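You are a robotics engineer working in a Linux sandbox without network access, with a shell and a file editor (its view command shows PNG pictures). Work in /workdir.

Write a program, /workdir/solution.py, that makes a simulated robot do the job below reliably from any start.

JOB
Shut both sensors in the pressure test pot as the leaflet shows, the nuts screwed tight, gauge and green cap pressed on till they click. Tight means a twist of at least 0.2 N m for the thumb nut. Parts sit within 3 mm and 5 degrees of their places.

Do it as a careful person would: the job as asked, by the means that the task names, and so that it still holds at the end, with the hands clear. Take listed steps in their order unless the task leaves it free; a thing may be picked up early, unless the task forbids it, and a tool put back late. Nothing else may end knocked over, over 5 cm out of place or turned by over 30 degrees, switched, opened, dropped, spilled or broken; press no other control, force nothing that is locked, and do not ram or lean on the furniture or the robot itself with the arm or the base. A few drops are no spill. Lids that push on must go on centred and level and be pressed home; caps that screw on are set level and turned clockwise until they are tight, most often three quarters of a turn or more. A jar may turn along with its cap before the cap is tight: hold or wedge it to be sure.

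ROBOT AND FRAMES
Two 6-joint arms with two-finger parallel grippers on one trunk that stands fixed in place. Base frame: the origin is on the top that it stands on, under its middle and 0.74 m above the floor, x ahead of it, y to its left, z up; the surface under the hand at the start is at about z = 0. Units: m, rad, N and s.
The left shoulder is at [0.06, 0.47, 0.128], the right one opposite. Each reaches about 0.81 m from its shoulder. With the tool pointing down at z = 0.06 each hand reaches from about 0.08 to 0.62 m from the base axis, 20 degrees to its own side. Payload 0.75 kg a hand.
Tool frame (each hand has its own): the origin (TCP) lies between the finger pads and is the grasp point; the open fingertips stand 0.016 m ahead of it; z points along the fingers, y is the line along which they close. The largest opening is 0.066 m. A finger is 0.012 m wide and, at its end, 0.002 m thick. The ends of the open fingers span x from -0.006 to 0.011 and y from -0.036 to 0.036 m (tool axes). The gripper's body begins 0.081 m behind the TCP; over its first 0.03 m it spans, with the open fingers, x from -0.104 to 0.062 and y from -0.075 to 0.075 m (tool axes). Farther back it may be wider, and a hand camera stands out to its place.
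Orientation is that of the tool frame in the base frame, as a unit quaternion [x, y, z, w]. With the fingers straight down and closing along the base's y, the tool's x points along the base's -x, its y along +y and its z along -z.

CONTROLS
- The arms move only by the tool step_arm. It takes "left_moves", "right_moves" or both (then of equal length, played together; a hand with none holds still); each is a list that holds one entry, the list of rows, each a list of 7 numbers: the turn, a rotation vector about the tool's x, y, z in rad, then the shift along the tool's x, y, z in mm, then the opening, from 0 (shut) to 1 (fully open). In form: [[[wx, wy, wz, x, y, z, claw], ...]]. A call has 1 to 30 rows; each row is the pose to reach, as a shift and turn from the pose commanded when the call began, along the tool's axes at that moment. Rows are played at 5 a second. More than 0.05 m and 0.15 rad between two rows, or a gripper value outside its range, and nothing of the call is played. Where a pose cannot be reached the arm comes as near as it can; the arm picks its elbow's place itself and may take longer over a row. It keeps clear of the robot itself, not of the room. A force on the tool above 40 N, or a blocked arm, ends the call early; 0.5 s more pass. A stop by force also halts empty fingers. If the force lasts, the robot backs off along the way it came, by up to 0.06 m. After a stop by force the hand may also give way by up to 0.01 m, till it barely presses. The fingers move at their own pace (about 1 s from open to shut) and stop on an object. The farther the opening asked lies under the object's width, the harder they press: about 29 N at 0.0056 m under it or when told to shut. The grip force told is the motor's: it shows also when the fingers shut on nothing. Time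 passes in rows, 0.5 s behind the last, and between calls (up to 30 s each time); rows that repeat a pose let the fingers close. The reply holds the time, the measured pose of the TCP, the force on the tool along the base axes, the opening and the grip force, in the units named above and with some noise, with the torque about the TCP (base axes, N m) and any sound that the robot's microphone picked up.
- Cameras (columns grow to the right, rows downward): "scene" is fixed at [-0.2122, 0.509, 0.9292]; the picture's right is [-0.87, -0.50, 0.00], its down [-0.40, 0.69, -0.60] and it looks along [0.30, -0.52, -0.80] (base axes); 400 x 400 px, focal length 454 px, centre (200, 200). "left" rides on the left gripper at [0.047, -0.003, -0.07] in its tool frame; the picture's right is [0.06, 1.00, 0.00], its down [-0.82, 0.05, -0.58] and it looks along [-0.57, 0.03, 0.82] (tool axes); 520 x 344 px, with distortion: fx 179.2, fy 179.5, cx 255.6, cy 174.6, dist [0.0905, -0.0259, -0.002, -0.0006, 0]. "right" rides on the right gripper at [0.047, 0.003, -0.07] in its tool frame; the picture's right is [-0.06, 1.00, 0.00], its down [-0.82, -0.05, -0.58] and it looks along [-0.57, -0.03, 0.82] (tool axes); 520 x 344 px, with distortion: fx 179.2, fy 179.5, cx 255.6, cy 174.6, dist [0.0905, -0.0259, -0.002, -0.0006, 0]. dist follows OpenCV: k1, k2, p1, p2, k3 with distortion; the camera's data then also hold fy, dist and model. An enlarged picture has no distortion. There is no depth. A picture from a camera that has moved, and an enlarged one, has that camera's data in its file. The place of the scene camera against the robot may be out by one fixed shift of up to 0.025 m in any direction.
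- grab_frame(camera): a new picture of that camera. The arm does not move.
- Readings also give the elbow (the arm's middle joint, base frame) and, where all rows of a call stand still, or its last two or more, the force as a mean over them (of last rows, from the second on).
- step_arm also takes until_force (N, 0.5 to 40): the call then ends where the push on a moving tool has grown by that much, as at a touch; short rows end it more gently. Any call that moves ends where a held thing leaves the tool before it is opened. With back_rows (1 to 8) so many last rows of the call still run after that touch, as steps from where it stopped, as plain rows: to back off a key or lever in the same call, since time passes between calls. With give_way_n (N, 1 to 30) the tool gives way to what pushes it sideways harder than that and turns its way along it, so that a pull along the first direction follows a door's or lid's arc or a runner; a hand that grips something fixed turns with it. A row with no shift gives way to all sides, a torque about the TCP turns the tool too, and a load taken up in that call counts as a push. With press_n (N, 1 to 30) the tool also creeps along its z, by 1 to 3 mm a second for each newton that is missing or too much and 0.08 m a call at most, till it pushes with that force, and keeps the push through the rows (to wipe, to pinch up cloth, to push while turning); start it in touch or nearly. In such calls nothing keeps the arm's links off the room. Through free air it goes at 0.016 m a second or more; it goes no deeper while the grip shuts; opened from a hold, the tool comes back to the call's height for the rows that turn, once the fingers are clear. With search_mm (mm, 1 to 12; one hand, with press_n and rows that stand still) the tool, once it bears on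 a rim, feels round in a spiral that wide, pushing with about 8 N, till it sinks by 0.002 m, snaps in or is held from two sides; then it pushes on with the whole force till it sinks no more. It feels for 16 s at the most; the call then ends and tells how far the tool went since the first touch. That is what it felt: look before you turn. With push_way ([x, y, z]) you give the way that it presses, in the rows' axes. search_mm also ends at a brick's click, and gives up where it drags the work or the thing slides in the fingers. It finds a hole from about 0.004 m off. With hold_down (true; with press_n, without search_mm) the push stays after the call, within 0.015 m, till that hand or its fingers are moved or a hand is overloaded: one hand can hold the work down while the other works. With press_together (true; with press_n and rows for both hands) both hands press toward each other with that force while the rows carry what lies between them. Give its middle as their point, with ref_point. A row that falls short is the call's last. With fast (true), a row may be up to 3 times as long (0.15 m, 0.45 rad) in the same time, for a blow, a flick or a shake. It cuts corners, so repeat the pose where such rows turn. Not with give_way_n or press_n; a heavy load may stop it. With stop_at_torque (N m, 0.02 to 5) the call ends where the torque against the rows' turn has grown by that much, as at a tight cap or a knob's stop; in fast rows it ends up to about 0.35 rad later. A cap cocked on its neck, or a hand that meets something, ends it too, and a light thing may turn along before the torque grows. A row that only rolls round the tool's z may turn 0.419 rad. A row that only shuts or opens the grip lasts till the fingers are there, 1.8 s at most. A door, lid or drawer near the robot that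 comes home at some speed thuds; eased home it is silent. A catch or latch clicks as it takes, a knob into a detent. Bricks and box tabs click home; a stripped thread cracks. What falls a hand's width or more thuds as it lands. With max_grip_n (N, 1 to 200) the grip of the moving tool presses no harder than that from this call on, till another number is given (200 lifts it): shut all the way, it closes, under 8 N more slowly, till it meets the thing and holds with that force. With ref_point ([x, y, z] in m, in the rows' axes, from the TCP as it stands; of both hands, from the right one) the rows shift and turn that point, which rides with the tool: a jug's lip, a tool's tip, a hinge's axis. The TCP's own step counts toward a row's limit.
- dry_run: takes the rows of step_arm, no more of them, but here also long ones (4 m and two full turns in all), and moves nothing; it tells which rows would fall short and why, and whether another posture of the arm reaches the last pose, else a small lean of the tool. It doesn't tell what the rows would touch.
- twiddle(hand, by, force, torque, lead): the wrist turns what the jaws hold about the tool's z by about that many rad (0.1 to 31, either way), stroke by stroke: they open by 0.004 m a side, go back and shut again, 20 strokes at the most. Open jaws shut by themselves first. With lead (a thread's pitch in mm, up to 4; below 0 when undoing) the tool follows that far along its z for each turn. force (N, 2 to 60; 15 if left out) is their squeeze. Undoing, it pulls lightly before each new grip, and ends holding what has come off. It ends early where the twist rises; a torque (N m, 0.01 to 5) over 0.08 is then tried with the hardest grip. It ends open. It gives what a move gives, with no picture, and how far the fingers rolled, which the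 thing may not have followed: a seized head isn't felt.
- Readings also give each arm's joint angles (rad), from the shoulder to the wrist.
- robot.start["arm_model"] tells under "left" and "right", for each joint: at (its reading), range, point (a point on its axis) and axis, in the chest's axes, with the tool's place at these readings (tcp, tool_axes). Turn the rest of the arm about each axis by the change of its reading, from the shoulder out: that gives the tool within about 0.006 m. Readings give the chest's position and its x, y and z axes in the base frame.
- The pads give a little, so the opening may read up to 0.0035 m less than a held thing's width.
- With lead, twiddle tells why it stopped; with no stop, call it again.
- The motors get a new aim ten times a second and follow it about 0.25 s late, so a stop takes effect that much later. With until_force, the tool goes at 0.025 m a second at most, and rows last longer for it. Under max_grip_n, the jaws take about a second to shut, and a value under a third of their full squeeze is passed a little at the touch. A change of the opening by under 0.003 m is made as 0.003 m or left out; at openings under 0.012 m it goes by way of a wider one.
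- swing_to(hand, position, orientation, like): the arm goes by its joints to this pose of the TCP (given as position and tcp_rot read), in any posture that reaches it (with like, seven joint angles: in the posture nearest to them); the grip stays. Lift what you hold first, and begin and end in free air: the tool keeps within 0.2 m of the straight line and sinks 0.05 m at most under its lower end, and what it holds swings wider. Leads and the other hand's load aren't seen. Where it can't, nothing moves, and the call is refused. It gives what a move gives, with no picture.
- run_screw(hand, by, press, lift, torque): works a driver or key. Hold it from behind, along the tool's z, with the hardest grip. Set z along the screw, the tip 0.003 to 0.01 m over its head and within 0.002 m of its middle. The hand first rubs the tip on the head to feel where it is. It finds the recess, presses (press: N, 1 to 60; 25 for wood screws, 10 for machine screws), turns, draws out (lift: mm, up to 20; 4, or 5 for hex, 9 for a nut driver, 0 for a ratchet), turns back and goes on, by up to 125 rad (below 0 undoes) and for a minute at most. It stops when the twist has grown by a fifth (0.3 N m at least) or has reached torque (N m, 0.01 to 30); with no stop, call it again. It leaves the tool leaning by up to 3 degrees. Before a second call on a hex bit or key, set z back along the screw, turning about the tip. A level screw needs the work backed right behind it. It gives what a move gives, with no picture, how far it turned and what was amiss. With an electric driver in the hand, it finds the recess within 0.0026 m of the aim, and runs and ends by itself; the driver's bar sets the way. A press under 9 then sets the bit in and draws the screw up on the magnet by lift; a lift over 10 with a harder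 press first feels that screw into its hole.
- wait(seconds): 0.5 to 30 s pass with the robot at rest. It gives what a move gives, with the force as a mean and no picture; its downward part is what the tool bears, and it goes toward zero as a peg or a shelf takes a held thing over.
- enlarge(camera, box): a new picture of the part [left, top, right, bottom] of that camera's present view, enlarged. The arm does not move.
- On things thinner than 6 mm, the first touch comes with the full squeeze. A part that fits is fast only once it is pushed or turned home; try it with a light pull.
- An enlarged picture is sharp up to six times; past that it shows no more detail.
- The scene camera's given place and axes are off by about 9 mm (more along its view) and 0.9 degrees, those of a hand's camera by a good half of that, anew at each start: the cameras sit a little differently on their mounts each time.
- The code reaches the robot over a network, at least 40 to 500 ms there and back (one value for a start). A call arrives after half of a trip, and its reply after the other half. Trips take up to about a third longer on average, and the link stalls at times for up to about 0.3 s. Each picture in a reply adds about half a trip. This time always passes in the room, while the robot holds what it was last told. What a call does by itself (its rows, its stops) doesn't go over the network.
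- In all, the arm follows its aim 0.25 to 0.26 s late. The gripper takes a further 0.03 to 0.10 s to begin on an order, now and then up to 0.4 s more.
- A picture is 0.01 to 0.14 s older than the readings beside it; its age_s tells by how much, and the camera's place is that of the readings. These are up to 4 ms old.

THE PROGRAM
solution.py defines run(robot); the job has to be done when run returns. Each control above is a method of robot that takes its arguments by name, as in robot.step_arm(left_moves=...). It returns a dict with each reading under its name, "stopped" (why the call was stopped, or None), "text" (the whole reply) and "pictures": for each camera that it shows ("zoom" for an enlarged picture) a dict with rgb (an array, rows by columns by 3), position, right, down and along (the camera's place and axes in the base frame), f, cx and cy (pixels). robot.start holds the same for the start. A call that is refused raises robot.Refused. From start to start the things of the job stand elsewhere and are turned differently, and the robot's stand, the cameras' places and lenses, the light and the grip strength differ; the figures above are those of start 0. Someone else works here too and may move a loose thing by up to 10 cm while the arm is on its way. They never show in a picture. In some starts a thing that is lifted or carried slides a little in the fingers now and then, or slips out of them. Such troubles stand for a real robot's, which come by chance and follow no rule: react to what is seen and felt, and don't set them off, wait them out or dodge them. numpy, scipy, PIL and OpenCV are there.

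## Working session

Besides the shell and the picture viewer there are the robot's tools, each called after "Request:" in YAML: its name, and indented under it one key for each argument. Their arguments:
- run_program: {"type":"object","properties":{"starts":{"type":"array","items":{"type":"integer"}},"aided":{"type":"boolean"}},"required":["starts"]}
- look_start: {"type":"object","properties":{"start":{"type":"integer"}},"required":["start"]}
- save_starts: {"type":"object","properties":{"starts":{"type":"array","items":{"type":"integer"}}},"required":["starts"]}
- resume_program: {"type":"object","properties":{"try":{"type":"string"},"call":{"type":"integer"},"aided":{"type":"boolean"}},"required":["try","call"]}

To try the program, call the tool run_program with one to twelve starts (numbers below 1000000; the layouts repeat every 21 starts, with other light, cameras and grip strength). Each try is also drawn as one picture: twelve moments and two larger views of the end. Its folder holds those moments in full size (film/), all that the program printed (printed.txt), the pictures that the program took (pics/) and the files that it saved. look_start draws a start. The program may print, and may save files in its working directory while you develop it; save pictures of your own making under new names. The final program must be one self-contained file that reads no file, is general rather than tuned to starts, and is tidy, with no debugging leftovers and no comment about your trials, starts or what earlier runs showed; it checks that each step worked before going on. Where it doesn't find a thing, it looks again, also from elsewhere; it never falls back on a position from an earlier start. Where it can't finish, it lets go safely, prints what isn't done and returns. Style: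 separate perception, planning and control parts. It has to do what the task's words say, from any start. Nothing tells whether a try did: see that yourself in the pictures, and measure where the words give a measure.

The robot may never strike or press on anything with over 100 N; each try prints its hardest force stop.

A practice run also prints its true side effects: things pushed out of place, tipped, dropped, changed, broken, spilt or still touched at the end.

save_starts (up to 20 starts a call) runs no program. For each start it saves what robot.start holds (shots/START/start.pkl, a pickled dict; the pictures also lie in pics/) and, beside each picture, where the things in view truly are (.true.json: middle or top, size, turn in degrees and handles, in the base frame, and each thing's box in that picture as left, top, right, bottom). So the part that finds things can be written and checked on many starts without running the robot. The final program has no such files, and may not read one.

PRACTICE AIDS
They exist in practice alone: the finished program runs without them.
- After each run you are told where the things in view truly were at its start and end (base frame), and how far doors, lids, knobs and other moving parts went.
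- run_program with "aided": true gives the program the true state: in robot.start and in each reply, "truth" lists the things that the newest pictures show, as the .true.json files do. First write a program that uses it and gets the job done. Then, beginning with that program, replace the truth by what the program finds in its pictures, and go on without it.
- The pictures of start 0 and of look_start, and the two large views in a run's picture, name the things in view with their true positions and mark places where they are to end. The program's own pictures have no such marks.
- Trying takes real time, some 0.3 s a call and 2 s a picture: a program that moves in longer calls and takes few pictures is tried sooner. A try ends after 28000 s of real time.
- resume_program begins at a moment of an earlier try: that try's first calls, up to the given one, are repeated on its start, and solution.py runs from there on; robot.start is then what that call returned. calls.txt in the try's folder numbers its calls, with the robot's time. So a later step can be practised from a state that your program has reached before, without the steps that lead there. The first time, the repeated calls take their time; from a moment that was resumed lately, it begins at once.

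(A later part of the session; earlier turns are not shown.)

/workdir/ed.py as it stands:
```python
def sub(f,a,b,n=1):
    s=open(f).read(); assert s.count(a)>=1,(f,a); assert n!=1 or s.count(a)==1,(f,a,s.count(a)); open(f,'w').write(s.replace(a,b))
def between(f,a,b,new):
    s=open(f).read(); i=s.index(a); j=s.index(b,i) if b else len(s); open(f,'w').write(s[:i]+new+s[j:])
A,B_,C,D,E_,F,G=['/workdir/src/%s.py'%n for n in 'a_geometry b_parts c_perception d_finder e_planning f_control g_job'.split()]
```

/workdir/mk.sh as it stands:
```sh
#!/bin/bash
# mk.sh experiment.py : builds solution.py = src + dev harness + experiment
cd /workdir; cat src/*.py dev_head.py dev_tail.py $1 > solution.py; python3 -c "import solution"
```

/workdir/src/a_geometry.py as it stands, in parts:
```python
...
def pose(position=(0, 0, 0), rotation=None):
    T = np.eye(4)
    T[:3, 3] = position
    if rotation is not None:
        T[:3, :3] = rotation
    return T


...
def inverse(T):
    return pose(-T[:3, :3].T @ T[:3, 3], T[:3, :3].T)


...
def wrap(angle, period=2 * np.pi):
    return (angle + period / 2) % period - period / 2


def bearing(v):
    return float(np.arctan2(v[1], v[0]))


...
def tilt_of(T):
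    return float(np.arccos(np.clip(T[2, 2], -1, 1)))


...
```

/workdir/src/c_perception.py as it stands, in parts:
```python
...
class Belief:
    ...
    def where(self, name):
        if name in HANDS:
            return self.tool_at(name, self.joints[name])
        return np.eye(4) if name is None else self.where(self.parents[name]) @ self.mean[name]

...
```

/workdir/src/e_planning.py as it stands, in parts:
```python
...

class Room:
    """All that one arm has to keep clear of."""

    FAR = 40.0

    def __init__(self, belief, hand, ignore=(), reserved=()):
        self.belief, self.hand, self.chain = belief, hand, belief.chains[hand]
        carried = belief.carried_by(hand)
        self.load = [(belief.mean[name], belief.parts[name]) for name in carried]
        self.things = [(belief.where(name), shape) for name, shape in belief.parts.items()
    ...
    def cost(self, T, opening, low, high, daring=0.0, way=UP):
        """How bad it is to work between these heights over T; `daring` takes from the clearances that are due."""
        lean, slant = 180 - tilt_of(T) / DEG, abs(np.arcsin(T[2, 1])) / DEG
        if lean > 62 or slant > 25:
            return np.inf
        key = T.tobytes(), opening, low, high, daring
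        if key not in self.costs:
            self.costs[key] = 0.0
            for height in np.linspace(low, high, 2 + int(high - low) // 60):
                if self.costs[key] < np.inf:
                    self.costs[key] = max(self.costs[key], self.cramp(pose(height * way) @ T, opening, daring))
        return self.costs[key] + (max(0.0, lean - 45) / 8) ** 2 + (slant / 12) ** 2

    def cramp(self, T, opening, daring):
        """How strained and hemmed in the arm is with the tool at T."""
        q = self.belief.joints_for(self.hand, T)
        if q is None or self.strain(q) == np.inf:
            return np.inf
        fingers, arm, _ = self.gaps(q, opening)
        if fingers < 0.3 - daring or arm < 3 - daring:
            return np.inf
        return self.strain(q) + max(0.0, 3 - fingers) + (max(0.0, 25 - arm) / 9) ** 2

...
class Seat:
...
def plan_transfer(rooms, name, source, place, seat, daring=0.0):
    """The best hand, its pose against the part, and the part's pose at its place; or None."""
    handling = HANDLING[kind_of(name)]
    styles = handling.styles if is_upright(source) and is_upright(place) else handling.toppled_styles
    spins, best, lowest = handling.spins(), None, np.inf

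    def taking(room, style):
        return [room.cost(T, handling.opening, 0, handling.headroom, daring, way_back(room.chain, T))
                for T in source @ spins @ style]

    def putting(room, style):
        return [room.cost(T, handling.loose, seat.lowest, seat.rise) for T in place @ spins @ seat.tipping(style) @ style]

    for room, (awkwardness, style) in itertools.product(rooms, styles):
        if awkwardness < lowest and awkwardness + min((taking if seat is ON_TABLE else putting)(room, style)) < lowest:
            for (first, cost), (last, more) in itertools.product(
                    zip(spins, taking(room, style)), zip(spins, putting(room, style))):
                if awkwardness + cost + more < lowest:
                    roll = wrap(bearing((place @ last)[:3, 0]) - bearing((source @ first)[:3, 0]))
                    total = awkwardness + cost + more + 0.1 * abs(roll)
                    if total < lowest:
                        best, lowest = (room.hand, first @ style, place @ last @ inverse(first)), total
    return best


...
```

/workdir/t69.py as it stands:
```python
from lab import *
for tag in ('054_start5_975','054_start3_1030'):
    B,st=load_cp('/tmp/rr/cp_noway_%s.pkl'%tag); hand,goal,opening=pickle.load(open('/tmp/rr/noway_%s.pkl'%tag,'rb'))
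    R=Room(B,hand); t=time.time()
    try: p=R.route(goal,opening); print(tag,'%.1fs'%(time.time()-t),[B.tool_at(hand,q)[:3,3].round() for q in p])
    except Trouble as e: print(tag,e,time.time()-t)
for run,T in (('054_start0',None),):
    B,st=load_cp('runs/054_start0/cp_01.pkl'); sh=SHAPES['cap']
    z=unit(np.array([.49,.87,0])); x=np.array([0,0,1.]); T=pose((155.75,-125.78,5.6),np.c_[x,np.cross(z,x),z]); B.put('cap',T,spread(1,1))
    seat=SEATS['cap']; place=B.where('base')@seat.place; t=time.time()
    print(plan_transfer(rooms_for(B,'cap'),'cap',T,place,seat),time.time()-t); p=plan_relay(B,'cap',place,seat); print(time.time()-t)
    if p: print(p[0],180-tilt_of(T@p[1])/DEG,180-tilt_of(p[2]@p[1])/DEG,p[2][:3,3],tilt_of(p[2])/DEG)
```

```bash
cd /workdir && cat > p5.py <<'EOF'
from ed import *
sub(E_,'''        lean, slant = 180 - tilt_of(T) / DEG, abs(np.arcsin(T[2, 1])) / DEG
        if lean > 62 or slant > 25:
            return np.inf
        key =''','''        key =''')
sub(E_,"            self.costs[key] = 0.0\n","            self.costs[key] = leaning(T)\n")
between(E_,"            self.costs[key] = leaning(T)\n","    def cramp(",'''            cramps = (self.cramp(pose(height * way) @ T, opening, daring)
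                      for height in np.linspace(low, high, 2 + int(high - low) // 60))
            self.costs[key] = leaning(T) + (worst_of(cramps) if leaning(T) < np.inf else 0.0)
        return self.costs[key]

''')
sub(E_,'''class Room:
''','''def leaning(T):
    """The cost of a tool's lean from straight down and of the slant of its jaws, for one pose or several."""
    lean, slant = np.degrees(np.arccos(np.clip(-T[..., 2, 2], -1, 1))), np.degrees(np.arcsin(np.clip(T[..., 2, 1], -1, 1)))
    return np.where((lean > 62) | (abs(slant) > 25), np.inf, (np.maximum(0, lean - 45) / 8) ** 2 + (slant / 12) ** 2)


def worst_of(costs):
    """The highest of some costs; none is worked out after one that is infinite."""
    worst = 0.0
    for cost in costs:
        worst = max(worst, cost)
        if worst == np.inf:
            break
    return worst


class Room:
''')
sub(E_,'''        if awkwardness < lowest and awkwardness + min((taking if seat is ON_TABLE else putting)(room, style)) < lowest:
            for (first, cost), (last, more) in itertools.product(
                    zip(spins, taking(room, style)), zip(spins, putting(room, style))):
                if awkwardness + cost + more < lowest:
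                    roll = wrap(bearing((place @ last)[:3, 0]) - bearing((source @ first)[:3, 0]))
                    total = awkwardness + cost + more + 0.1 * abs(roll)
                    if total < lowest:
                        best, lowest = (room.hand, first @ style, place @ last @ inverse(first)), total
''','''        if (awkwardness + sum(leaning(T @ spins @ style).min() for T in (source, place)) >= lowest
                or awkwardness + min((taking if seat is ON_TABLE else putting)(room, style)) >= lowest):
            continue
        ends = zip(spins, taking(room, style)), zip(spins, putting(room, style))
        for (first, cost), (last, more) in itertools.product(*ends):
            roll = wrap(bearing((place @ last)[:3, 0]) - bearing((source @ first)[:3, 0]))
            total = awkwardness + cost + more + 0.1 * abs(roll)
            if total < lowest:
                best, lowest = (room.hand, first @ style, place @ last @ inverse(first)), total
''')
EOF
python3 p5.py; (timeout 300 python3 t66.py 3 cap > o1.txt 2>&1 &); python3 t69.py; time python3 sim.py 0 3; cat o1.txt
sed -i "s/inject(job,\[.*\],0.05,0.6)/inject(job,['lower seal','cradle','barrel','upper seal','lid','cap'],0.05,0.6)/" e22.py; ./mk.sh e22.py
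```

```text
054_start5_975 1.1s [array([109., -15., 110.]), array([119.,  11., 168.]), array([163.,  25., 204.])]
054_start3_1030 3.5s [array([ 93., -91., 110.]), array([111., -32.,  65.])]
None 21.46119213104248
116.72779941558838
right 22.5 29.754160561059507 [165.05 100.05   6.7 ] 90.0
0 lol:l/10/0.0+5.6 cre:l/3/0.0+4.8 se1:r/0/0.0+0.9 se2:r/0/0.0+2.1 bal:l/15/0.0+0.1 upl:l/0/0.4+0.0 lid:r/0/0.0+0.0 nu1:r/15/0.0+0.0 [4.9] nu2:r/30/0.1+0.0 [5.4] nu3:r/0/0.0+0.0 [5.4] gae:r/0/0.0+0.2 cap:r/25/0.2+2.8
3 drag 15 right lol:l/10/0.0+5.6 cradle:NONE/relay ('left', array([ 29., 313.]))/4.7s se1:r/0/0.0+1.1 se2:r/0/0.0+2.1 bal:l/0/0.0+0.4 upl:l/0/0.4+0.0 lid:r/0/0.0+0.2 nu1:r/22/0.9+0.0 [4.2] nu2:r/22/0.0+0.0 [5.4] nu3:r/0/0.0+0.0 [5.4] gae:r/15/0.0+0.0 cap:r/25/0.2+2.8
cap 90 x [ 89. -39.] none(17.8s) | NO RELAY(7.5s)
cap 90 x [216. 113.] none(18.6s) | relay left lean 38->53 tilt 0 at [310.  70.] (13.2s) | direct left lean 15->15 (11.2s)
cap 180 x [137.  74.] none(0.0s) | relay left lean 53->38 tilt 90 at [310.  77.] (62.0s) | none(18.7s) | relay left lean 21->12 tilt 90 at [345.  -7.] (43.2s) | none(10.0s) | relay left lean 38->53 tilt 0 at [310.  70.] (10.9s) | direct left lean 15->15 (6.1s)
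cap 180 x [ 139. -249.] none(19.1s) | relay left lean 45->45 tilt 90 at [310.  77.] (48.0s) | none(31.4s) | relay left lean 21->12 tilt 90 at [345.  -7.] (71.0s) | none(33.2s) | relay left lean 38->53 tilt 0 at [310.  70.] (17.7s) | direct left lean 15->15 (9.0s)
real	1m46.730s
user	1m15.133s
sys	0m0.133s
```

```bash
cd /workdir && ls && wc -l src/*.py solution.py && cat e22.py && ls runs | tail -5
```

```text
calls.py
dd.py
dev.py
dev_head.py
dev_tail.py
e10.py
e11.py
e12.py
e20.py
e21.py
e22.py
e6.py
e7.py
e8.py
e9.py
ed.py
hk2.py
hk_sup.py
hk_yaw.py
hook.py
kin_005_start0.pkl
kin_005_start1.pkl
lab.py
m.sh
mk.sh
mont.py
moved.py
o1.txt
o2.txt
old
p1.py
p2.py
p3.py
p4.py
p5.py
pics
rp.py
rr.py
runs
shots
sim.py
slides.py
solution.py
src
start0
t1.py
t10.py
t11.py
t12.py
t13.py
t14.py
t15.py
t16.py
t17.py
t18.py
t19.py
t2.py
t20.py
t21.py
t22.py
t23.py
t24.py
t3.py
t30.py
t31.py
t32.py
t33.py
t34.py
t4.py
t40.py
t41.py
t42.py
t43.py
t44.py
t45.py
t46.py
t47.py
t48.py
t5.py
t50.py
t51.out
t51.py
t52.py
t6.py
t60.py
t61.py
t62.py
t63.py
t64.py
t65.py
t66.py
t67.py
t68.py
t69.py
t7.py
t70.py
t8.py
t9.py
v
x.py
xlib.py
   314 src/a_geometry.py
   100 src/b_parts.py
   533 src/c_perception.py
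   439 src/d_finder.py
   401 src/e_planning.py
   215 src/f_control.py
   572 src/g_job.py
  2752 solution.py
  5326 total
def inject(job,names,lo,hi):
    """practice only: each of these parts is let go once on its way to the pot"""
    rng=np.random.default_rng(int(abs(ROBOT.start['right_position'][0]*1e5+ROBOT.start['left_position'][1]*1e5))); left=set(names)
    @patch(Job,'carry_over')
    def _(orig,self,arm,name):
        if name not in left: return orig(self,arm,name)
        left.discard(name); B=self.belief; seat=SEATS[name]
        goal=arm.joints_for(self.aim(name,self.places[name],seat.rise),afresh=True)
        way=Room(B,arm.hand).route(goal,arm.width)
        got=[]; arm.follow=lambda path,free=True:(got.extend(path),True)[1]; arm.travel(way); del arm.follow
        d=np.array([length((B.tool_at(arm.hand,q)[:3,3]-arm.tool[:3,3])[:2]) for q in got]); k=max(1,int(np.argmax(d>=rng.uniform(lo,hi)*d.max())))
        arm.follow(got[:k]); at=B.where(name)
        arm.opening=min(OPEN,HANDLING[kind_of(name)].width+6); arm.play([q+arm.lead(q) for q in got[k:k+2]] or [arm.joints]); arm.set_opening(0.0)
        raise Trouble('INJECTED %s at %s'%(name,at[:3,3].round()))
def run(robot):
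    job=begin(robot); inject(job,['lower seal','cradle','barrel','upper seal','lid','cap'],0.05,0.6); full(job)
rp_28
rp_30
rp_31
rp_34
rp_35
```

Request:
run_program:
  starts: [0,3,5,8]
  aided: true

```text
start 0: the program ran to its end; ended at 2334 s after 1065 calls; force stops 0; side effects: none; picture: runs/055_start0/film.png
truly, at the start (base frame, m): test pot base middle [0.195, -0.022, 0.065], turned -90.0 degrees; lower seal middle [0.031, 0.144, 0.012], turned -80.0 degrees; sensor cradle middle [-0.01, 0.258, 0.01], turned -88.0 degrees; finished sensor middle [0.041, -0.19, 0.038], turned -68.0 degrees; finished sensor middle [0.072, -0.177, 0.038], turned -68.0 degrees; clear barrel middle [0.189, 0.306, 0.045], turned -89.0 degrees; upper seal middle [0.254, 0.171, 0.004], turned -85.0 degrees; pot lid middle [0.273, -0.213, 0.018], turned -80.0 degrees; thumb nut middle [0.216, -0.366, 0.008], turned -96.0 degrees; thumb nut middle [0.164, -0.373, 0.008], turned -81.0 degrees; thumb nut middle [0.292, -0.349, 0.008], turned -85.0 degrees; pressure gauge middle [0.085, -0.254, 0.027], turned -68.0 degrees; safety goggles middle [0.6, 0.54, 0.037], turned -76.0 degrees; sensor holder middle [0.068, -0.212, 0.008], turned -68.0 degrees; leaflet middle [0.499, -0.048, 0.133], turned -98.0 degrees
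truly, at the end (base frame, m): test pot base middle [0.196, -0.021, 0.065], turned -90.0 degrees; lower seal middle [0.211, -0.02, 0.017], turned -70.0 degrees; sensor cradle middle [0.21, -0.021, 0.036], turned -90.0 degrees; finished sensor middle [0.201, -0.022, 0.067], turned -89.0 degrees; finished sensor middle [0.221, -0.022, 0.067], turned -89.0 degrees; clear barrel middle [0.211, -0.021, 0.065], turned -100.0 degrees; upper seal middle [0.211, -0.021, 0.109], turned -106.0 degrees; pot lid middle [0.272, -0.191, 0.018], turned -75.0 degrees; thumb nut middle [0.216, -0.366, 0.008], turned -96.0 degrees; thumb nut middle [0.164, -0.373, 0.008], turned -81.0 degrees; thumb nut middle [0.292, -0.349, 0.008], turned -85.0 degrees; pressure gauge middle [0.085, -0.254, 0.027], turned -68.0 degrees; seal rest middle [0.03, 0.146, 0.005], turned -81.0 degrees; sensor holder middle [0.068, -0.212, 0.008], turned -68.0 degrees; leaflet middle [0.499, -0.048, 0.133], turned -98.0 degrees
[37] Trouble: INJECTED lower seal at [ 44. 116. 169.]
[98] Trouble: INJECTED cradle at [ 53.  90. 191.]
[230] Trouble: INJECTED barrel at [202. 285.  79.]
[280] Trouble: the upper seal is not where it was
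[310] Trouble: INJECTED upper seal at [307.  95. 152.]
[371] Trouble: INJECTED lid at [ 273. -192.  148.]
[482] Trouble: the lid does not go in
[576] Trouble: the lid does not go in
[665] Trouble: the lid does not go in
[759] Trouble: the lid does not go in
[862] Trouble: the lid does not go in
[954] Trouble: the lid does not go in
[1048] Trouble: the lid does not go in
[1048] Giving up: Trouble('all tries with the lid have failed')
[1065] Not done: 15 steps from put in the lid

start 3: the program ran to its end; ended at 2045 s after 1000 calls; force stops 0; side effects: none; picture: runs/055_start3/film.png
truly, at the start (base frame, m): test pot base middle [0.186, -0.009, 0.065], turned -88.0 degrees; lower seal middle [0.055, 0.149, 0.012], turned -97.0 degrees; sensor cradle middle [0.045, 0.322, 0.01], turned -110.0 degrees; finished sensor middle [0.049, -0.171, 0.038], turned -103.0 degrees; finished sensor middle [0.083, -0.179, 0.038], turned -103.0 degrees; clear barrel middle [0.221, 0.368, 0.045], turned -116.0 degrees; upper seal middle [0.286, 0.189, 0.004], turned -112.0 degrees; pot lid middle [0.209, -0.203, 0.018], turned -80.0 degrees; thumb nut middle [0.135, -0.343, 0.008], turned -100.0 degrees; thumb nut middle [0.186, -0.368, 0.008], turned -99.0 degrees; thumb nut middle [0.288, -0.345, 0.008], turned -81.0 degrees; pressure gauge middle [0.049, -0.249, 0.027], turned -103.0 degrees; safety goggles middle [0.6, 0.54, 0.037], turned -76.0 degrees; sensor holder middle [0.059, -0.204, 0.008], turned -103.0 degrees; leaflet middle [0.531, -0.084, 0.133], turned -83.0 degrees
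truly, at the end (base frame, m): test pot base middle [0.19, -0.015, 0.065], turned -83.0 degrees; lower seal middle [0.205, -0.014, 0.017], turned -69.0 degrees; sensor cradle middle [0.205, -0.014, 0.036], turned -83.0 degrees; finished sensor middle [0.195, -0.015, 0.067], turned -83.0 degrees; finished sensor middle [0.215, -0.013, 0.067], turned -83.0 degrees; clear barrel middle [0.205, -0.014, 0.065], turned -131.0 degrees; upper seal middle [0.205, -0.013, 0.109], turned -113.0 degrees; pot lid middle [0.205, -0.014, 0.125], turned -83.0 degrees; thumb nut middle [0.168, 0.036, 0.128], turned 125.0 degrees; thumb nut middle [0.181, -0.071, 0.128], turned 173.0 degrees; thumb nut middle [0.267, -0.006, 0.128], turned -146.0 degrees; pressure gauge middle [0.205, -0.014, 0.153], turned 137.0 degrees; inlet cap middle [0.115, -0.025, 0.031], turned -77.0 degrees; safety goggles middle [0.6, 0.54, 0.037], turned -76.0 degrees; sensor holder middle [0.059, -0.204, 0.008], turned -103.0 degrees; leaflet middle [0.531, -0.084, 0.133], turned -83.0 degrees
[56] Trouble: INJECTED lower seal at [ 84.  94. 143.]
[140] Trouble: INJECTED cradle at [308. -74. 190.]
[256] Trouble: INJECTED barrel at [256. 313.  96.]
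[314] Trouble: INJECTED upper seal at [269. 106. 159.]
[374] Trouble: INJECTED lid at [ 217. -135.  158.]
[450] STOPPED stopped in row 4 (right hand): the held thing left the tool; the commanded pose is now the measured one
[452] Trouble: something has slipped from the right hand
[878] STOPPED stopped in row 8 (right hand): the held thing left the tool; the commanded pose is now the measured one
[880] Trouble: something has slipped from the right hand
[945] Trouble: INJECTED cap at [  59. -246.   36.]
[1000] The pot is shut.

start 5: the program ran to its end; ended at 1472 s after 588 calls; force stops 0; side effects: none; picture: runs/055_start5/film.png
truly, at the start (base frame, m): test pot base middle [0.235, -0.002, 0.065], turned -103.0 degrees; lower seal middle [0.047, 0.129, 0.012], turned -74.0 degrees; sensor cradle middle [0.009, 0.274, 0.01], turned -74.0 degrees; finished sensor middle [0.012, -0.171, 0.038], turned -106.0 degrees; finished sensor middle [0.045, -0.18, 0.038], turned -106.0 degrees; clear barrel middle [0.18, 0.338, 0.045], turned -111.0 degrees; upper seal middle [0.204, 0.187, 0.004], turned -107.0 degrees; pot lid middle [0.227, -0.201, 0.018], turned -87.0 degrees; thumb nut middle [0.127, -0.361, 0.008], turned -87.0 degrees; thumb nut middle [0.339, -0.336, 0.008], turned -120.0 degrees; thumb nut middle [0.182, -0.36, 0.008], turned -123.0 degrees; pressure gauge middle [0.008, -0.248, 0.027], turned -106.0 degrees; inlet cap middle [0.107, -0.324, 0.007], turned -92.0 degrees; leaflet middle [0.479, 0.118, 0.133], turned -88.0 degrees; box of wood screws middle [0.64, -0.55, 0.026], turned -98.0 degrees; seal rest middle [0.047, 0.129, 0.005], turned -74.0 degrees
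truly, at the end (base frame, m): test pot base middle [0.235, -0.002, 0.065], turned -103.0 degrees; lower seal middle [0.25, -0.005, 0.017], turned -68.0 degrees; sensor cradle middle [0.249, -0.006, 0.036], turned -103.0 degrees; finished sensor middle [0.24, -0.004, 0.067], turned -103.0 degrees; finished sensor middle [0.258, -0.008, 0.067], turned -103.0 degrees; clear barrel middle [0.25, -0.006, 0.065], turned -116.0 degrees; upper seal middle [0.23, 0.058, 0.08], turned -169.0 degrees; pot lid middle [0.227, -0.201, 0.018], turned -87.0 degrees; thumb nut middle [0.127, -0.361, 0.008], turned -87.0 degrees; thumb nut middle [0.339, -0.336, 0.008], turned -120.0 degrees; thumb nut middle [0.182, -0.36, 0.008], turned -123.0 degrees; pressure gauge middle [0.008, -0.249, 0.027], turned -106.0 degrees; inlet cap middle [0.107, -0.324, 0.007], turned -92.0 degrees; leaflet middle [0.479, 0.118, 0.133], turned -88.0 degrees; seal rest middle [0.047, 0.129, 0.005], turned -74.0 degrees; box of wood screws middle [0.64, -0.55, 0.026], turned -98.0 degrees
[39] Trouble: INJECTED lower seal at [ 88.  77. 142.]
[97] Trouble: INJECTED cradle at [ 12. 226.  89.]
[244] Trouble: INJECTED barrel at [256. 209. 114.]
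[306] Trouble: INJECTED upper seal at [224.  99. 143.]
[334] Trouble: no hand can bring the upper seal to its place
[359] Trouble: no hand can bring the upper seal to its place
[394] Trouble: no hand can bring the upper seal to its place
[447] Trouble: the upper seal is not to be found
[483] Trouble: no hand can bring the upper seal to its place
[525] Trouble: the upper seal is not to be found
[583] Trouble: the upper seal is not to be found
[583] Giving up: Trouble('all tries with the upper seal have failed')
[588] Not done: 16 steps from put in the upper seal

start 8: the program ran to its end; ended at 1636 s after 727 calls; force stops 0; side effects: none; picture: runs/055_start8/film.png
truly, at the start (base frame, m): test pot base middle [0.173, 0.003, 0.065], turned 104.0 degrees; lower seal middle [0.266, -0.205, 0.012], turned 79.0 degrees; sensor cradle middle [0.246, -0.338, 0.01], turned 102.0 degrees; finished sensor middle [0.295, 0.179, 0.038], turned 75.0 degrees; finished sensor middle [0.262, 0.188, 0.038], turned 75.0 degrees; clear barrel middle [0.11, -0.324, 0.045], turned 128.0 degrees; upper seal middle [0.075, -0.161, 0.004], turned 91.0 degrees; pot lid middle [0.004, 0.19, 0.018], turned 93.0 degrees; thumb nut middle [0.188, 0.235, 0.008], turned 127.0 degrees; thumb nut middle [-0.08, 0.313, 0.008], turned 113.0 degrees; pressure gauge middle [0.298, 0.257, 0.027], turned 75.0 degrees; inlet cap middle [0.27, 0.325, 0.007], turned 96.0 degrees; sensor holder middle [0.286, 0.212, 0.008], turned 75.0 degrees; seal rest middle [0.266, -0.205, 0.005], turned 79.0 degrees
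truly, at the end (base frame, m): test pot base middle [0.173, 0.002, 0.065], turned 104.0 degrees; lower seal middle [0.158, -0.001, 0.017], turned 88.0 degrees; sensor cradle middle [0.158, -0.001, 0.036], turned 104.0 degrees; finished sensor middle [0.168, 0.001, 0.067], turned 104.0 degrees; finished sensor middle [0.149, -0.003, 0.067], turned 104.0 degrees; clear barrel middle [0.158, -0.001, 0.065], turned 105.0 degrees; upper seal middle [0.126, -0.072, 0.05], turned 108.0 degrees; pot lid middle [0.004, 0.19, 0.018], turned 93.0 degrees; thumb nut middle [0.188, 0.235, 0.008], turned 127.0 degrees; thumb nut middle [0.152, 0.303, 0.008], turned 70.0 degrees; thumb nut middle [-0.08, 0.313, 0.008], turned 113.0 degrees; pressure gauge middle [0.299, 0.257, 0.027], turned 75.0 degrees; inlet cap middle [0.27, 0.325, 0.007], turned 96.0 degrees; sensor holder middle [0.286, 0.212, 0.008], turned 75.0 degrees; seal rest middle [0.264, -0.203, 0.005], turned 82.0 degrees
[57] Trouble: INJECTED lower seal at [220. -86. 147.]
[122] Trouble: INJECTED cradle at [ 252. -299.  166.]
[289] Trouble: the fingers missed the sensor 2
[365] Trouble: INJECTED barrel at [ 114. -286.   42.]
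[428] Trouble: INJECTED upper seal at [105. -78. 166.]
[474] Trouble: no hand can bring the upper seal to its place
[496] Trouble: no hand can bring the upper seal to its place
[547] Trouble: the upper seal is not to be found
[590] Trouble: no hand can bring the upper seal to its place
[631] Trouble: the upper seal is not to be found
[680] Trouble: the upper seal is not to be found
[723] Trouble: the upper seal is not to be found
[723] Giving up: Trouble('all tries with the upper seal have failed')
[727] Not done: 16 steps from put in the upper seal
```

```bash
cd /workdir && grep -v '\]   look\|votes\|stock\|CHECKP\|errors\|\]    left\|\]    right\|stroke' runs/055_start0/log.txt | sed -n '/INJECTED upper seal/,/\[576\]/p' | cut -c1-260 | head -120
```

```text
[310|717s] Trouble: INJECTED upper seal at [307.  95. 152.]
[310|717s] recover upper seal believed [271.01  39.97 157.5 ] left truth [([0.293, 0.101, 0.004], 0)]
[324|750s] identify upper seal True 4 lead [294.63 102.24   4.  ] at [292.48 100.92   2.43] tilt 0 sil 0.37 329/4/t0 truth [([0.293, 0.101, 0.004], 0)]
[324|750s] pick upper seal left at [245.88 118.24  16.38] lean 0 to [210.34 -21.81 104.09]
[337|788s] held: width 7.5 vs plan [-0.13 -0.05  0.65 -0.72 -2.24  0.35]
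[340|794s] inspect upper seal [ 1.37 -0.02 41.48] tilt 0.45 change [ 0.03 -0.12 -0.01  0.82 -0.59  0.29]
[344|801s] inspect upper seal [-0.55  0.16 12.94] tilt 0.07 change [-0.02 -0.08  0.02  0.22 -0.01  0.21]
[347|809s]   peck upper seal [-0.24 -0.19  4.16] F [0.5, -2.0, 1.9]
[349|809s] inspect upper seal [-0.05 -0.23  4.26] tilt 0.36 change [-0.15 -0.19 -0.02  0.01 -0.2   0.1 ]
[349|809s] release upper seal [-0.05 -0.23  4.26] F [0.5, -2.0, 1.9]
[353|814s] DONE? upper seal [-0.25  0.12  0.16] tilt 0.3 yaw 75.0 truth {'centre': [0.21, -0.022, 0.109], 'yaw': -106.0, 'tilt': 0, 'foot_top_z': [0.105, 0.113]}
[353|814s] ===== put in the lid
[353|814s] pick lid right at [ 274.52 -216.39   32.72] lean 0 to [210.34 -21.73 107.57]
[368|851s] held: width 20.3 vs plan [-0.03  0.04 -1.37 -0.05 -0.22  0.65]
[370|856s] HEARD thud
[371|858s] Trouble: INJECTED lid at [ 273. -192.  148.]
[371|858s] recover lid believed [ 262.48 -133.71  161.48] right truth [([0.272, -0.191, 0.018], 0)]
[385|895s] identify lid True 4 lead [ 271.77 -189.25   17.51] at [ 272.06 -191.47   16.51] tilt 0 sil 1.78 245/4/t0 truth [([0.272, -0.191, 0.018], 0)]
[385|895s] pick lid right at [ 268.65 -191.4    32.58] lean 0 to [210.48 -21.8  107.56]
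[398|931s] held: width 21.6 vs plan [ 0.32  0.11 -0.01 -0.42  0.08  0.61]
[401|938s] inspect lid [ 1.8  -0.95 31.56] tilt 0.77 change [-0.2   0.26  0.4  -0.18 -0.09 -1.77]
[405|945s] inspect lid [-0.78 -1.23 22.74] tilt 0.16 change [-0.01 -0.03 -0.07  0.03  0.03 -0.04]
[407|953s]   peck lid [-1.27 -0.33 17.4 ] F [0.9, 2.0, -1.5]
[408|956s]   peck lid [-1.13 -1.38 17.25] F [0.8, 3.4, 1.2]
[411|958s] inspect lid [-2.75 -2.02 26.3 ] tilt 0.46 change [-0.06  0.25 -0.   -0.11 -0.03  0.04]
[413|966s]   peck lid [-0.91 -0.5  17.19] F [0.7, 4.6, 1.6]
[414|968s]   peck lid [-0.48  0.16 17.1 ] F [0.6, 3.0, -0.4]
[417|970s] inspect lid [-2.28 -1.1  25.73] tilt 0.47 change [ 0.04  0.42 -0.   -0.2   0.02  0.15]
[420|980s]   peck lid [ 1.13  1.32 17.47] F [0.1, 4.4, 0.5]
[421|983s]   peck lid [ 0.2   0.88 17.41] F [3.0, 8.8, 5.3]
[424|984s] inspect lid [-0.72  0.43 26.2 ] tilt 0.38 change [ 0.04  0.39  0.03 -0.23 -0.01  0.09]
[428|997s]   peck lid [ 0.4   0.19 17.22] F [-0.2, 1.6, -2.2]
[429|1000s]   peck lid [-0.35 -1.03 17.37] F [0.8, 4.2, 0.8]
[432|1001s] inspect lid [-1.03 -1.44 24.22] tilt 0.47 change [-0.    0.38  0.03 -0.18  0.01  0.1 ]
[435|1011s]   peck lid [ 0.16  0.17 17.17] F [4.1, 8.0, 4.3]
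[436|1014s]   peck lid [ 0.05  0.1  17.17] F [0.7, 3.4, 1.6]
[439|1016s] inspect lid [-1.27 -0.2  25.54] tilt 0.35 change [ 0.07  0.46  0.   -0.21  0.02  0.06]
[441|1023s]   peck lid [ 0.95 -1.01 17.36] F [-0.2, -0.2, -3.7]
[442|1026s]   peck lid [-0.22  0.72 17.22] F [-0.3, 2.7, 0.6]
[445|1028s] inspect lid [-1.51  0.92 23.17] tilt 0.53 change [-0.06  0.48 -0.01 -0.23 -0.03  0.17]
[449|1040s]   peck lid [-2.32  0.22 17.25] F [1.6, 4.3, 2.5]
[450|1042s]   peck lid [-0.17  0.05 17.46] F [-0.8, 0.2, -2.5]
[453|1044s] inspect lid [-2.38  1.26 25.1 ] tilt 0.13 change [-0.51  0.59  0.41  0.13  0.12  0.14]
[456|1054s]   peck lid [-0.22  0.7  17.55] F [1.6, 7.9, 4.6]
[457|1056s]   peck lid [ 1.2  -2.07 17.28] F [-1.1, -3.9, -6.1]
[460|1058s] inspect lid [ 0.8  -2.2  24.22] tilt 0.49 change [ 0.14  0.33  0.1  -0.23 -0.18 -0.02]
[463|1068s]   peck lid [ 0.81  1.21 17.51] F [0.7, 2.9, -2.5]
[464|1071s]   peck lid [-1.26 -0.58 17.38] F [-0.6, 1.7, -2.0]
[467|1072s] inspect lid [-2.65 -0.86 23.71] tilt 0.55 change [ 0.06  0.31  0.01 -0.14  0.02  0.12]
[469|1080s]   peck lid [ 0.57 -0.5  17.25] F [0.7, 3.4, 0.8]
[470|1082s]   peck lid [ 1.13  2.13 17.13] F [-0.5, 0.5, -1.9]
[473|1084s] inspect lid [ 0.53  0.96 23.05] tilt 0.53 change [ 0.08  0.29 -0.1  -0.15  0.03  0.06]
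[475|1092s]   peck lid [-0.47 -1.79 17.43] F [0.6, -0.1, -2.8]
[476|1094s]   peck lid [ 0.8  -1.2  17.24] F [-1.5, 0.4, -0.4]
[479|1096s] inspect lid [-0.46 -0.94 24.07] tilt 0.57 change [ 0.06  0.31  0.03 -0.17  0.    0.14]
[481|1104s]   peck lid [-0.86  1.   17.28] F [1.0, 4.5, 1.2]
[482|1106s]   peck lid [ 0.6  -0.01 17.11] F [2.8, 7.6, 3.6]
[482|1106s] Trouble: the lid does not go in
[482|1106s] recover lid believed [210.57 -22.33 124.63] right truth [([0.21, -0.022, 0.143], 0)]
[489|1114s] inspect lid [-0.23  0.01 35.12] tilt 0.10 change [ 0.08  0.21 -0.09 -0.12  0.08  0.04]
[493|1121s] inspect lid [-0.02 -0.64 22.67] tilt 0.09 change [ 0.02  0.02  0.03 -0.03 -0.02 -0.  ]
[500|1140s]   peck lid [-1.02 -0.39 17.26] F [2.2, 7.5, 4.9]
[501|1143s]   peck lid [-1.3   0.28 17.07] F [1.8, 9.9, 4.6]
[504|1144s] inspect lid [-0.66 -0.11 23.22] tilt 0.35 change [-0.    0.24 -0.01 -0.14  0.02  0.11]
[506|1152s]   peck lid [-0.68  1.16 17.41] F [1.0, 5.2, 1.9]
[507|1155s]   peck lid [ 0.2  -1.19 17.26] F [0.4, 5.1, 2.0]
[510|1156s] inspect lid [-0.7  -1.26 22.89] tilt 0.45 change [-0.11  0.43  0.   -0.21 -0.05  0.15]
[514|1169s]   peck lid [ 0.26 -0.17 17.45] F [-0.8, 2.6, 0.9]
[515|1171s]   peck lid [ 0.27 -0.79 17.32] F [3.0, 8.0, 5.5]
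[518|1173s] inspect lid [-0.21 -0.94 22.88] tilt 0.41 change [-0.05  0.26  0.02 -0.14 -0.04  0.08]
[522|1185s]   peck lid [ 0.32  0.11 17.37] F [0.4, 4.9, 2.8]
[523|1188s]   peck lid [ 0.3  -0.55 17.2 ] F [-1.7, -1.8, -3.1]
[526|1190s] inspect lid [-0.47 -1.52 23.53] tilt 0.44 change [ 0.06  0.38  0.   -0.16  0.02  0.06]
[529|1200s]   peck lid [-0.12 -0.22 17.52] F [0.7, 9.2, 7.5]
[530|1203s]   peck lid [-0.59 -0.3  17.43] F [-1.1, -1.9, -3.0]
[533|1204s] inspect lid [-1.37 -0.79 22.35] tilt 0.35 change [ 0.07  0.36  0.   -0.17  0.03  0.03]
[535|1212s]   peck lid [-0.25 -0.   17.35] F [-0.3, 3.8, 0.5]
[536|1215s]   peck lid [-0.71  3.18 17.39] F [1.1, 0.6, -1.7]
[539|1217s] inspect lid [-1.06  2.16 24.01] tilt 0.33 change [ 0.15  0.44  0.   -0.24  0.06  0.14]
[543|1230s]   peck lid [-1.08 -1.04 17.32] F [0.2, 1.6, -2.4]
[544|1232s]   peck lid [ 0.53  0.01 17.08] F [1.2, 6.8, 3.3]
[547|1234s] inspect lid [-0.26  0.05 23.96] tilt 0.38 change [ 0.01  0.37  0.   -0.21 -0.    0.16]
[549|1242s]   peck lid [-0.66  0.84 17.55] F [-0.4, -1.0, -3.5]
[550|1245s]   peck lid [-0.34 -0.54 17.45] F [2.3, 6.7, 0.5]
[553|1246s] inspect lid [-0.73 -0.61 24.11] tilt 0.37 change [ 0.07  0.49  0.   -0.19  0.03  0.09]
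[556|1257s]   peck lid [ 0.41  0.19 17.48] F [0.6, 2.1, -2.3]
[557|1260s]   peck lid [-1.    0.03 17.5 ] F [0.4, 2.8, -1.8]
[560|1261s] inspect lid [-1.8  -0.25 24.21] tilt 0.48 change [ 0.04  0.46  0.   -0.24  0.02  0.18]
[562|1269s]   peck lid [ 0.58 -0.5  17.4 ] F [2.1, 6.5, 0.3]
[563|1272s]   peck lid [-0.37  1.08 17.25] F [1.3, 5.2, 0.5]
[566|1274s] inspect lid [-0.08  0.57 24.11] tilt 0.44 change [-0.07  0.29  0.   -0.2  -0.    0.15]
[569|1284s]   peck lid [ 0.31 -0.04 17.53] F [1.2, 3.4, -1.6]
[570|1287s]   peck lid [-0.09 -0.35 17.39] F [1.8, 7.2, 8.1]
[573|1288s] inspect lid [-1.19 -0.58 24.1 ] tilt 0.60 change [-0.16  0.42  0.   -0.2  -0.11  0.15]
[575|1296s]   peck lid [-1.74  1.18 17.56] F [1.7, 3.7, 1.4]
[576|1299s]   peck lid [ 0.35 -2.86 17.14] F [0.8, 2.5, -1.5]
[576|1299s] Trouble: the lid does not go in
[576|1299s] recover lid believed [207.71 -22.08 124.66] right truth [([0.207, -0.022, 0.143], 0)]
[583|1307s] inspect lid [-0.65  0.04 34.9 ] tilt 0.24 change [ 0.03  0.25  0.   -0.11  0.02  0.07]
[587|1315s] inspect lid [-0.37  0.23 23.93] tilt 0.21 change [ 0.01  0.04 -0.   -0.05  0.01  0.04]
[589|1323s]   peck lid [-1.64 -0.01 17.59] F [0.3, 0.1, -3.3]
[590|1325s]   peck lid [-1.47  0.23 17.54] F [0.9, 6.2, -0.4]
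[593|1327s] inspect lid [-2.41 -1.64 22.51] tilt 0.39 change [ 0.05  0.5   0.   -0.2   0.03  0.09]
[596|1337s]   peck lid [ 0.2  -1.58 17.48] F [-2.9, -2.8, -1.6]
[597|1339s]   peck lid [ 0.44  0.51 17.62] F [1.7, 4.3, 1.8]
[600|1341s] inspect lid [ 0.63  0.32 23.25] tilt 0.37 change [-0.03  0.44  0.   -0.21 -0.01  0.05]
[602|1349s]   peck lid [-1.99 -0.16 17.43] F [2.2, 8.2, 3.6]
[603|1351s]   peck lid [ 2.38  0.72 17.25] F [0.7, 4.5, -1.2]
[606|1353s] inspect lid [ 3.56  0.04 22.98] tilt 0.33 change [ 0.08  0.3   0.   -0.17  0.03  0.08]
[608|1361s]   peck lid [-0.12  0.76 17.32] F [0.7, 7.6, 2.2]
[609|1364s]   peck lid [-0.67 -0.22 17.24] F [1.9, 4.8, -0.3]
[612|1365s] inspect lid [-0.03 -0.39 23.57] tilt 0.26 change [-0.    0.6   0.   -0.26  0.    0.14]
[614|1373s]   peck lid [-0.11  0.33 17.37] F [1.2, 4.1, -0.9]
[615|1376s]   peck lid [-1.3   0.62 17.24] F [0.6, 3.4, -1.8]
[618|1378s] inspect lid [-1.29  0.88 23.97] tilt 0.36 change [-0.03  0.37  0.   -0.19  0.    0.13]
[623|1392s]   peck lid [-0.22 -1.24 17.37] F [2.5, 8.3, 3.6]
[624|1395s]   peck lid [-0.7   1.06 17.29] F [1.1, 8.6, 6.4]
[627|1397s] inspect lid [-1.86  0.66 24.34] tilt 0.39 change [-0.02  0.57  0.   -0.25 -0.02  0.18]
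[630|1407s]   peck lid [-1.18 -0.17 17.43] F [1.3, 6.2, 4.2]
[631|1410s]   peck lid [ 0.89 -1.12 17.14] F [1.7, 4.4, 0.5]
```

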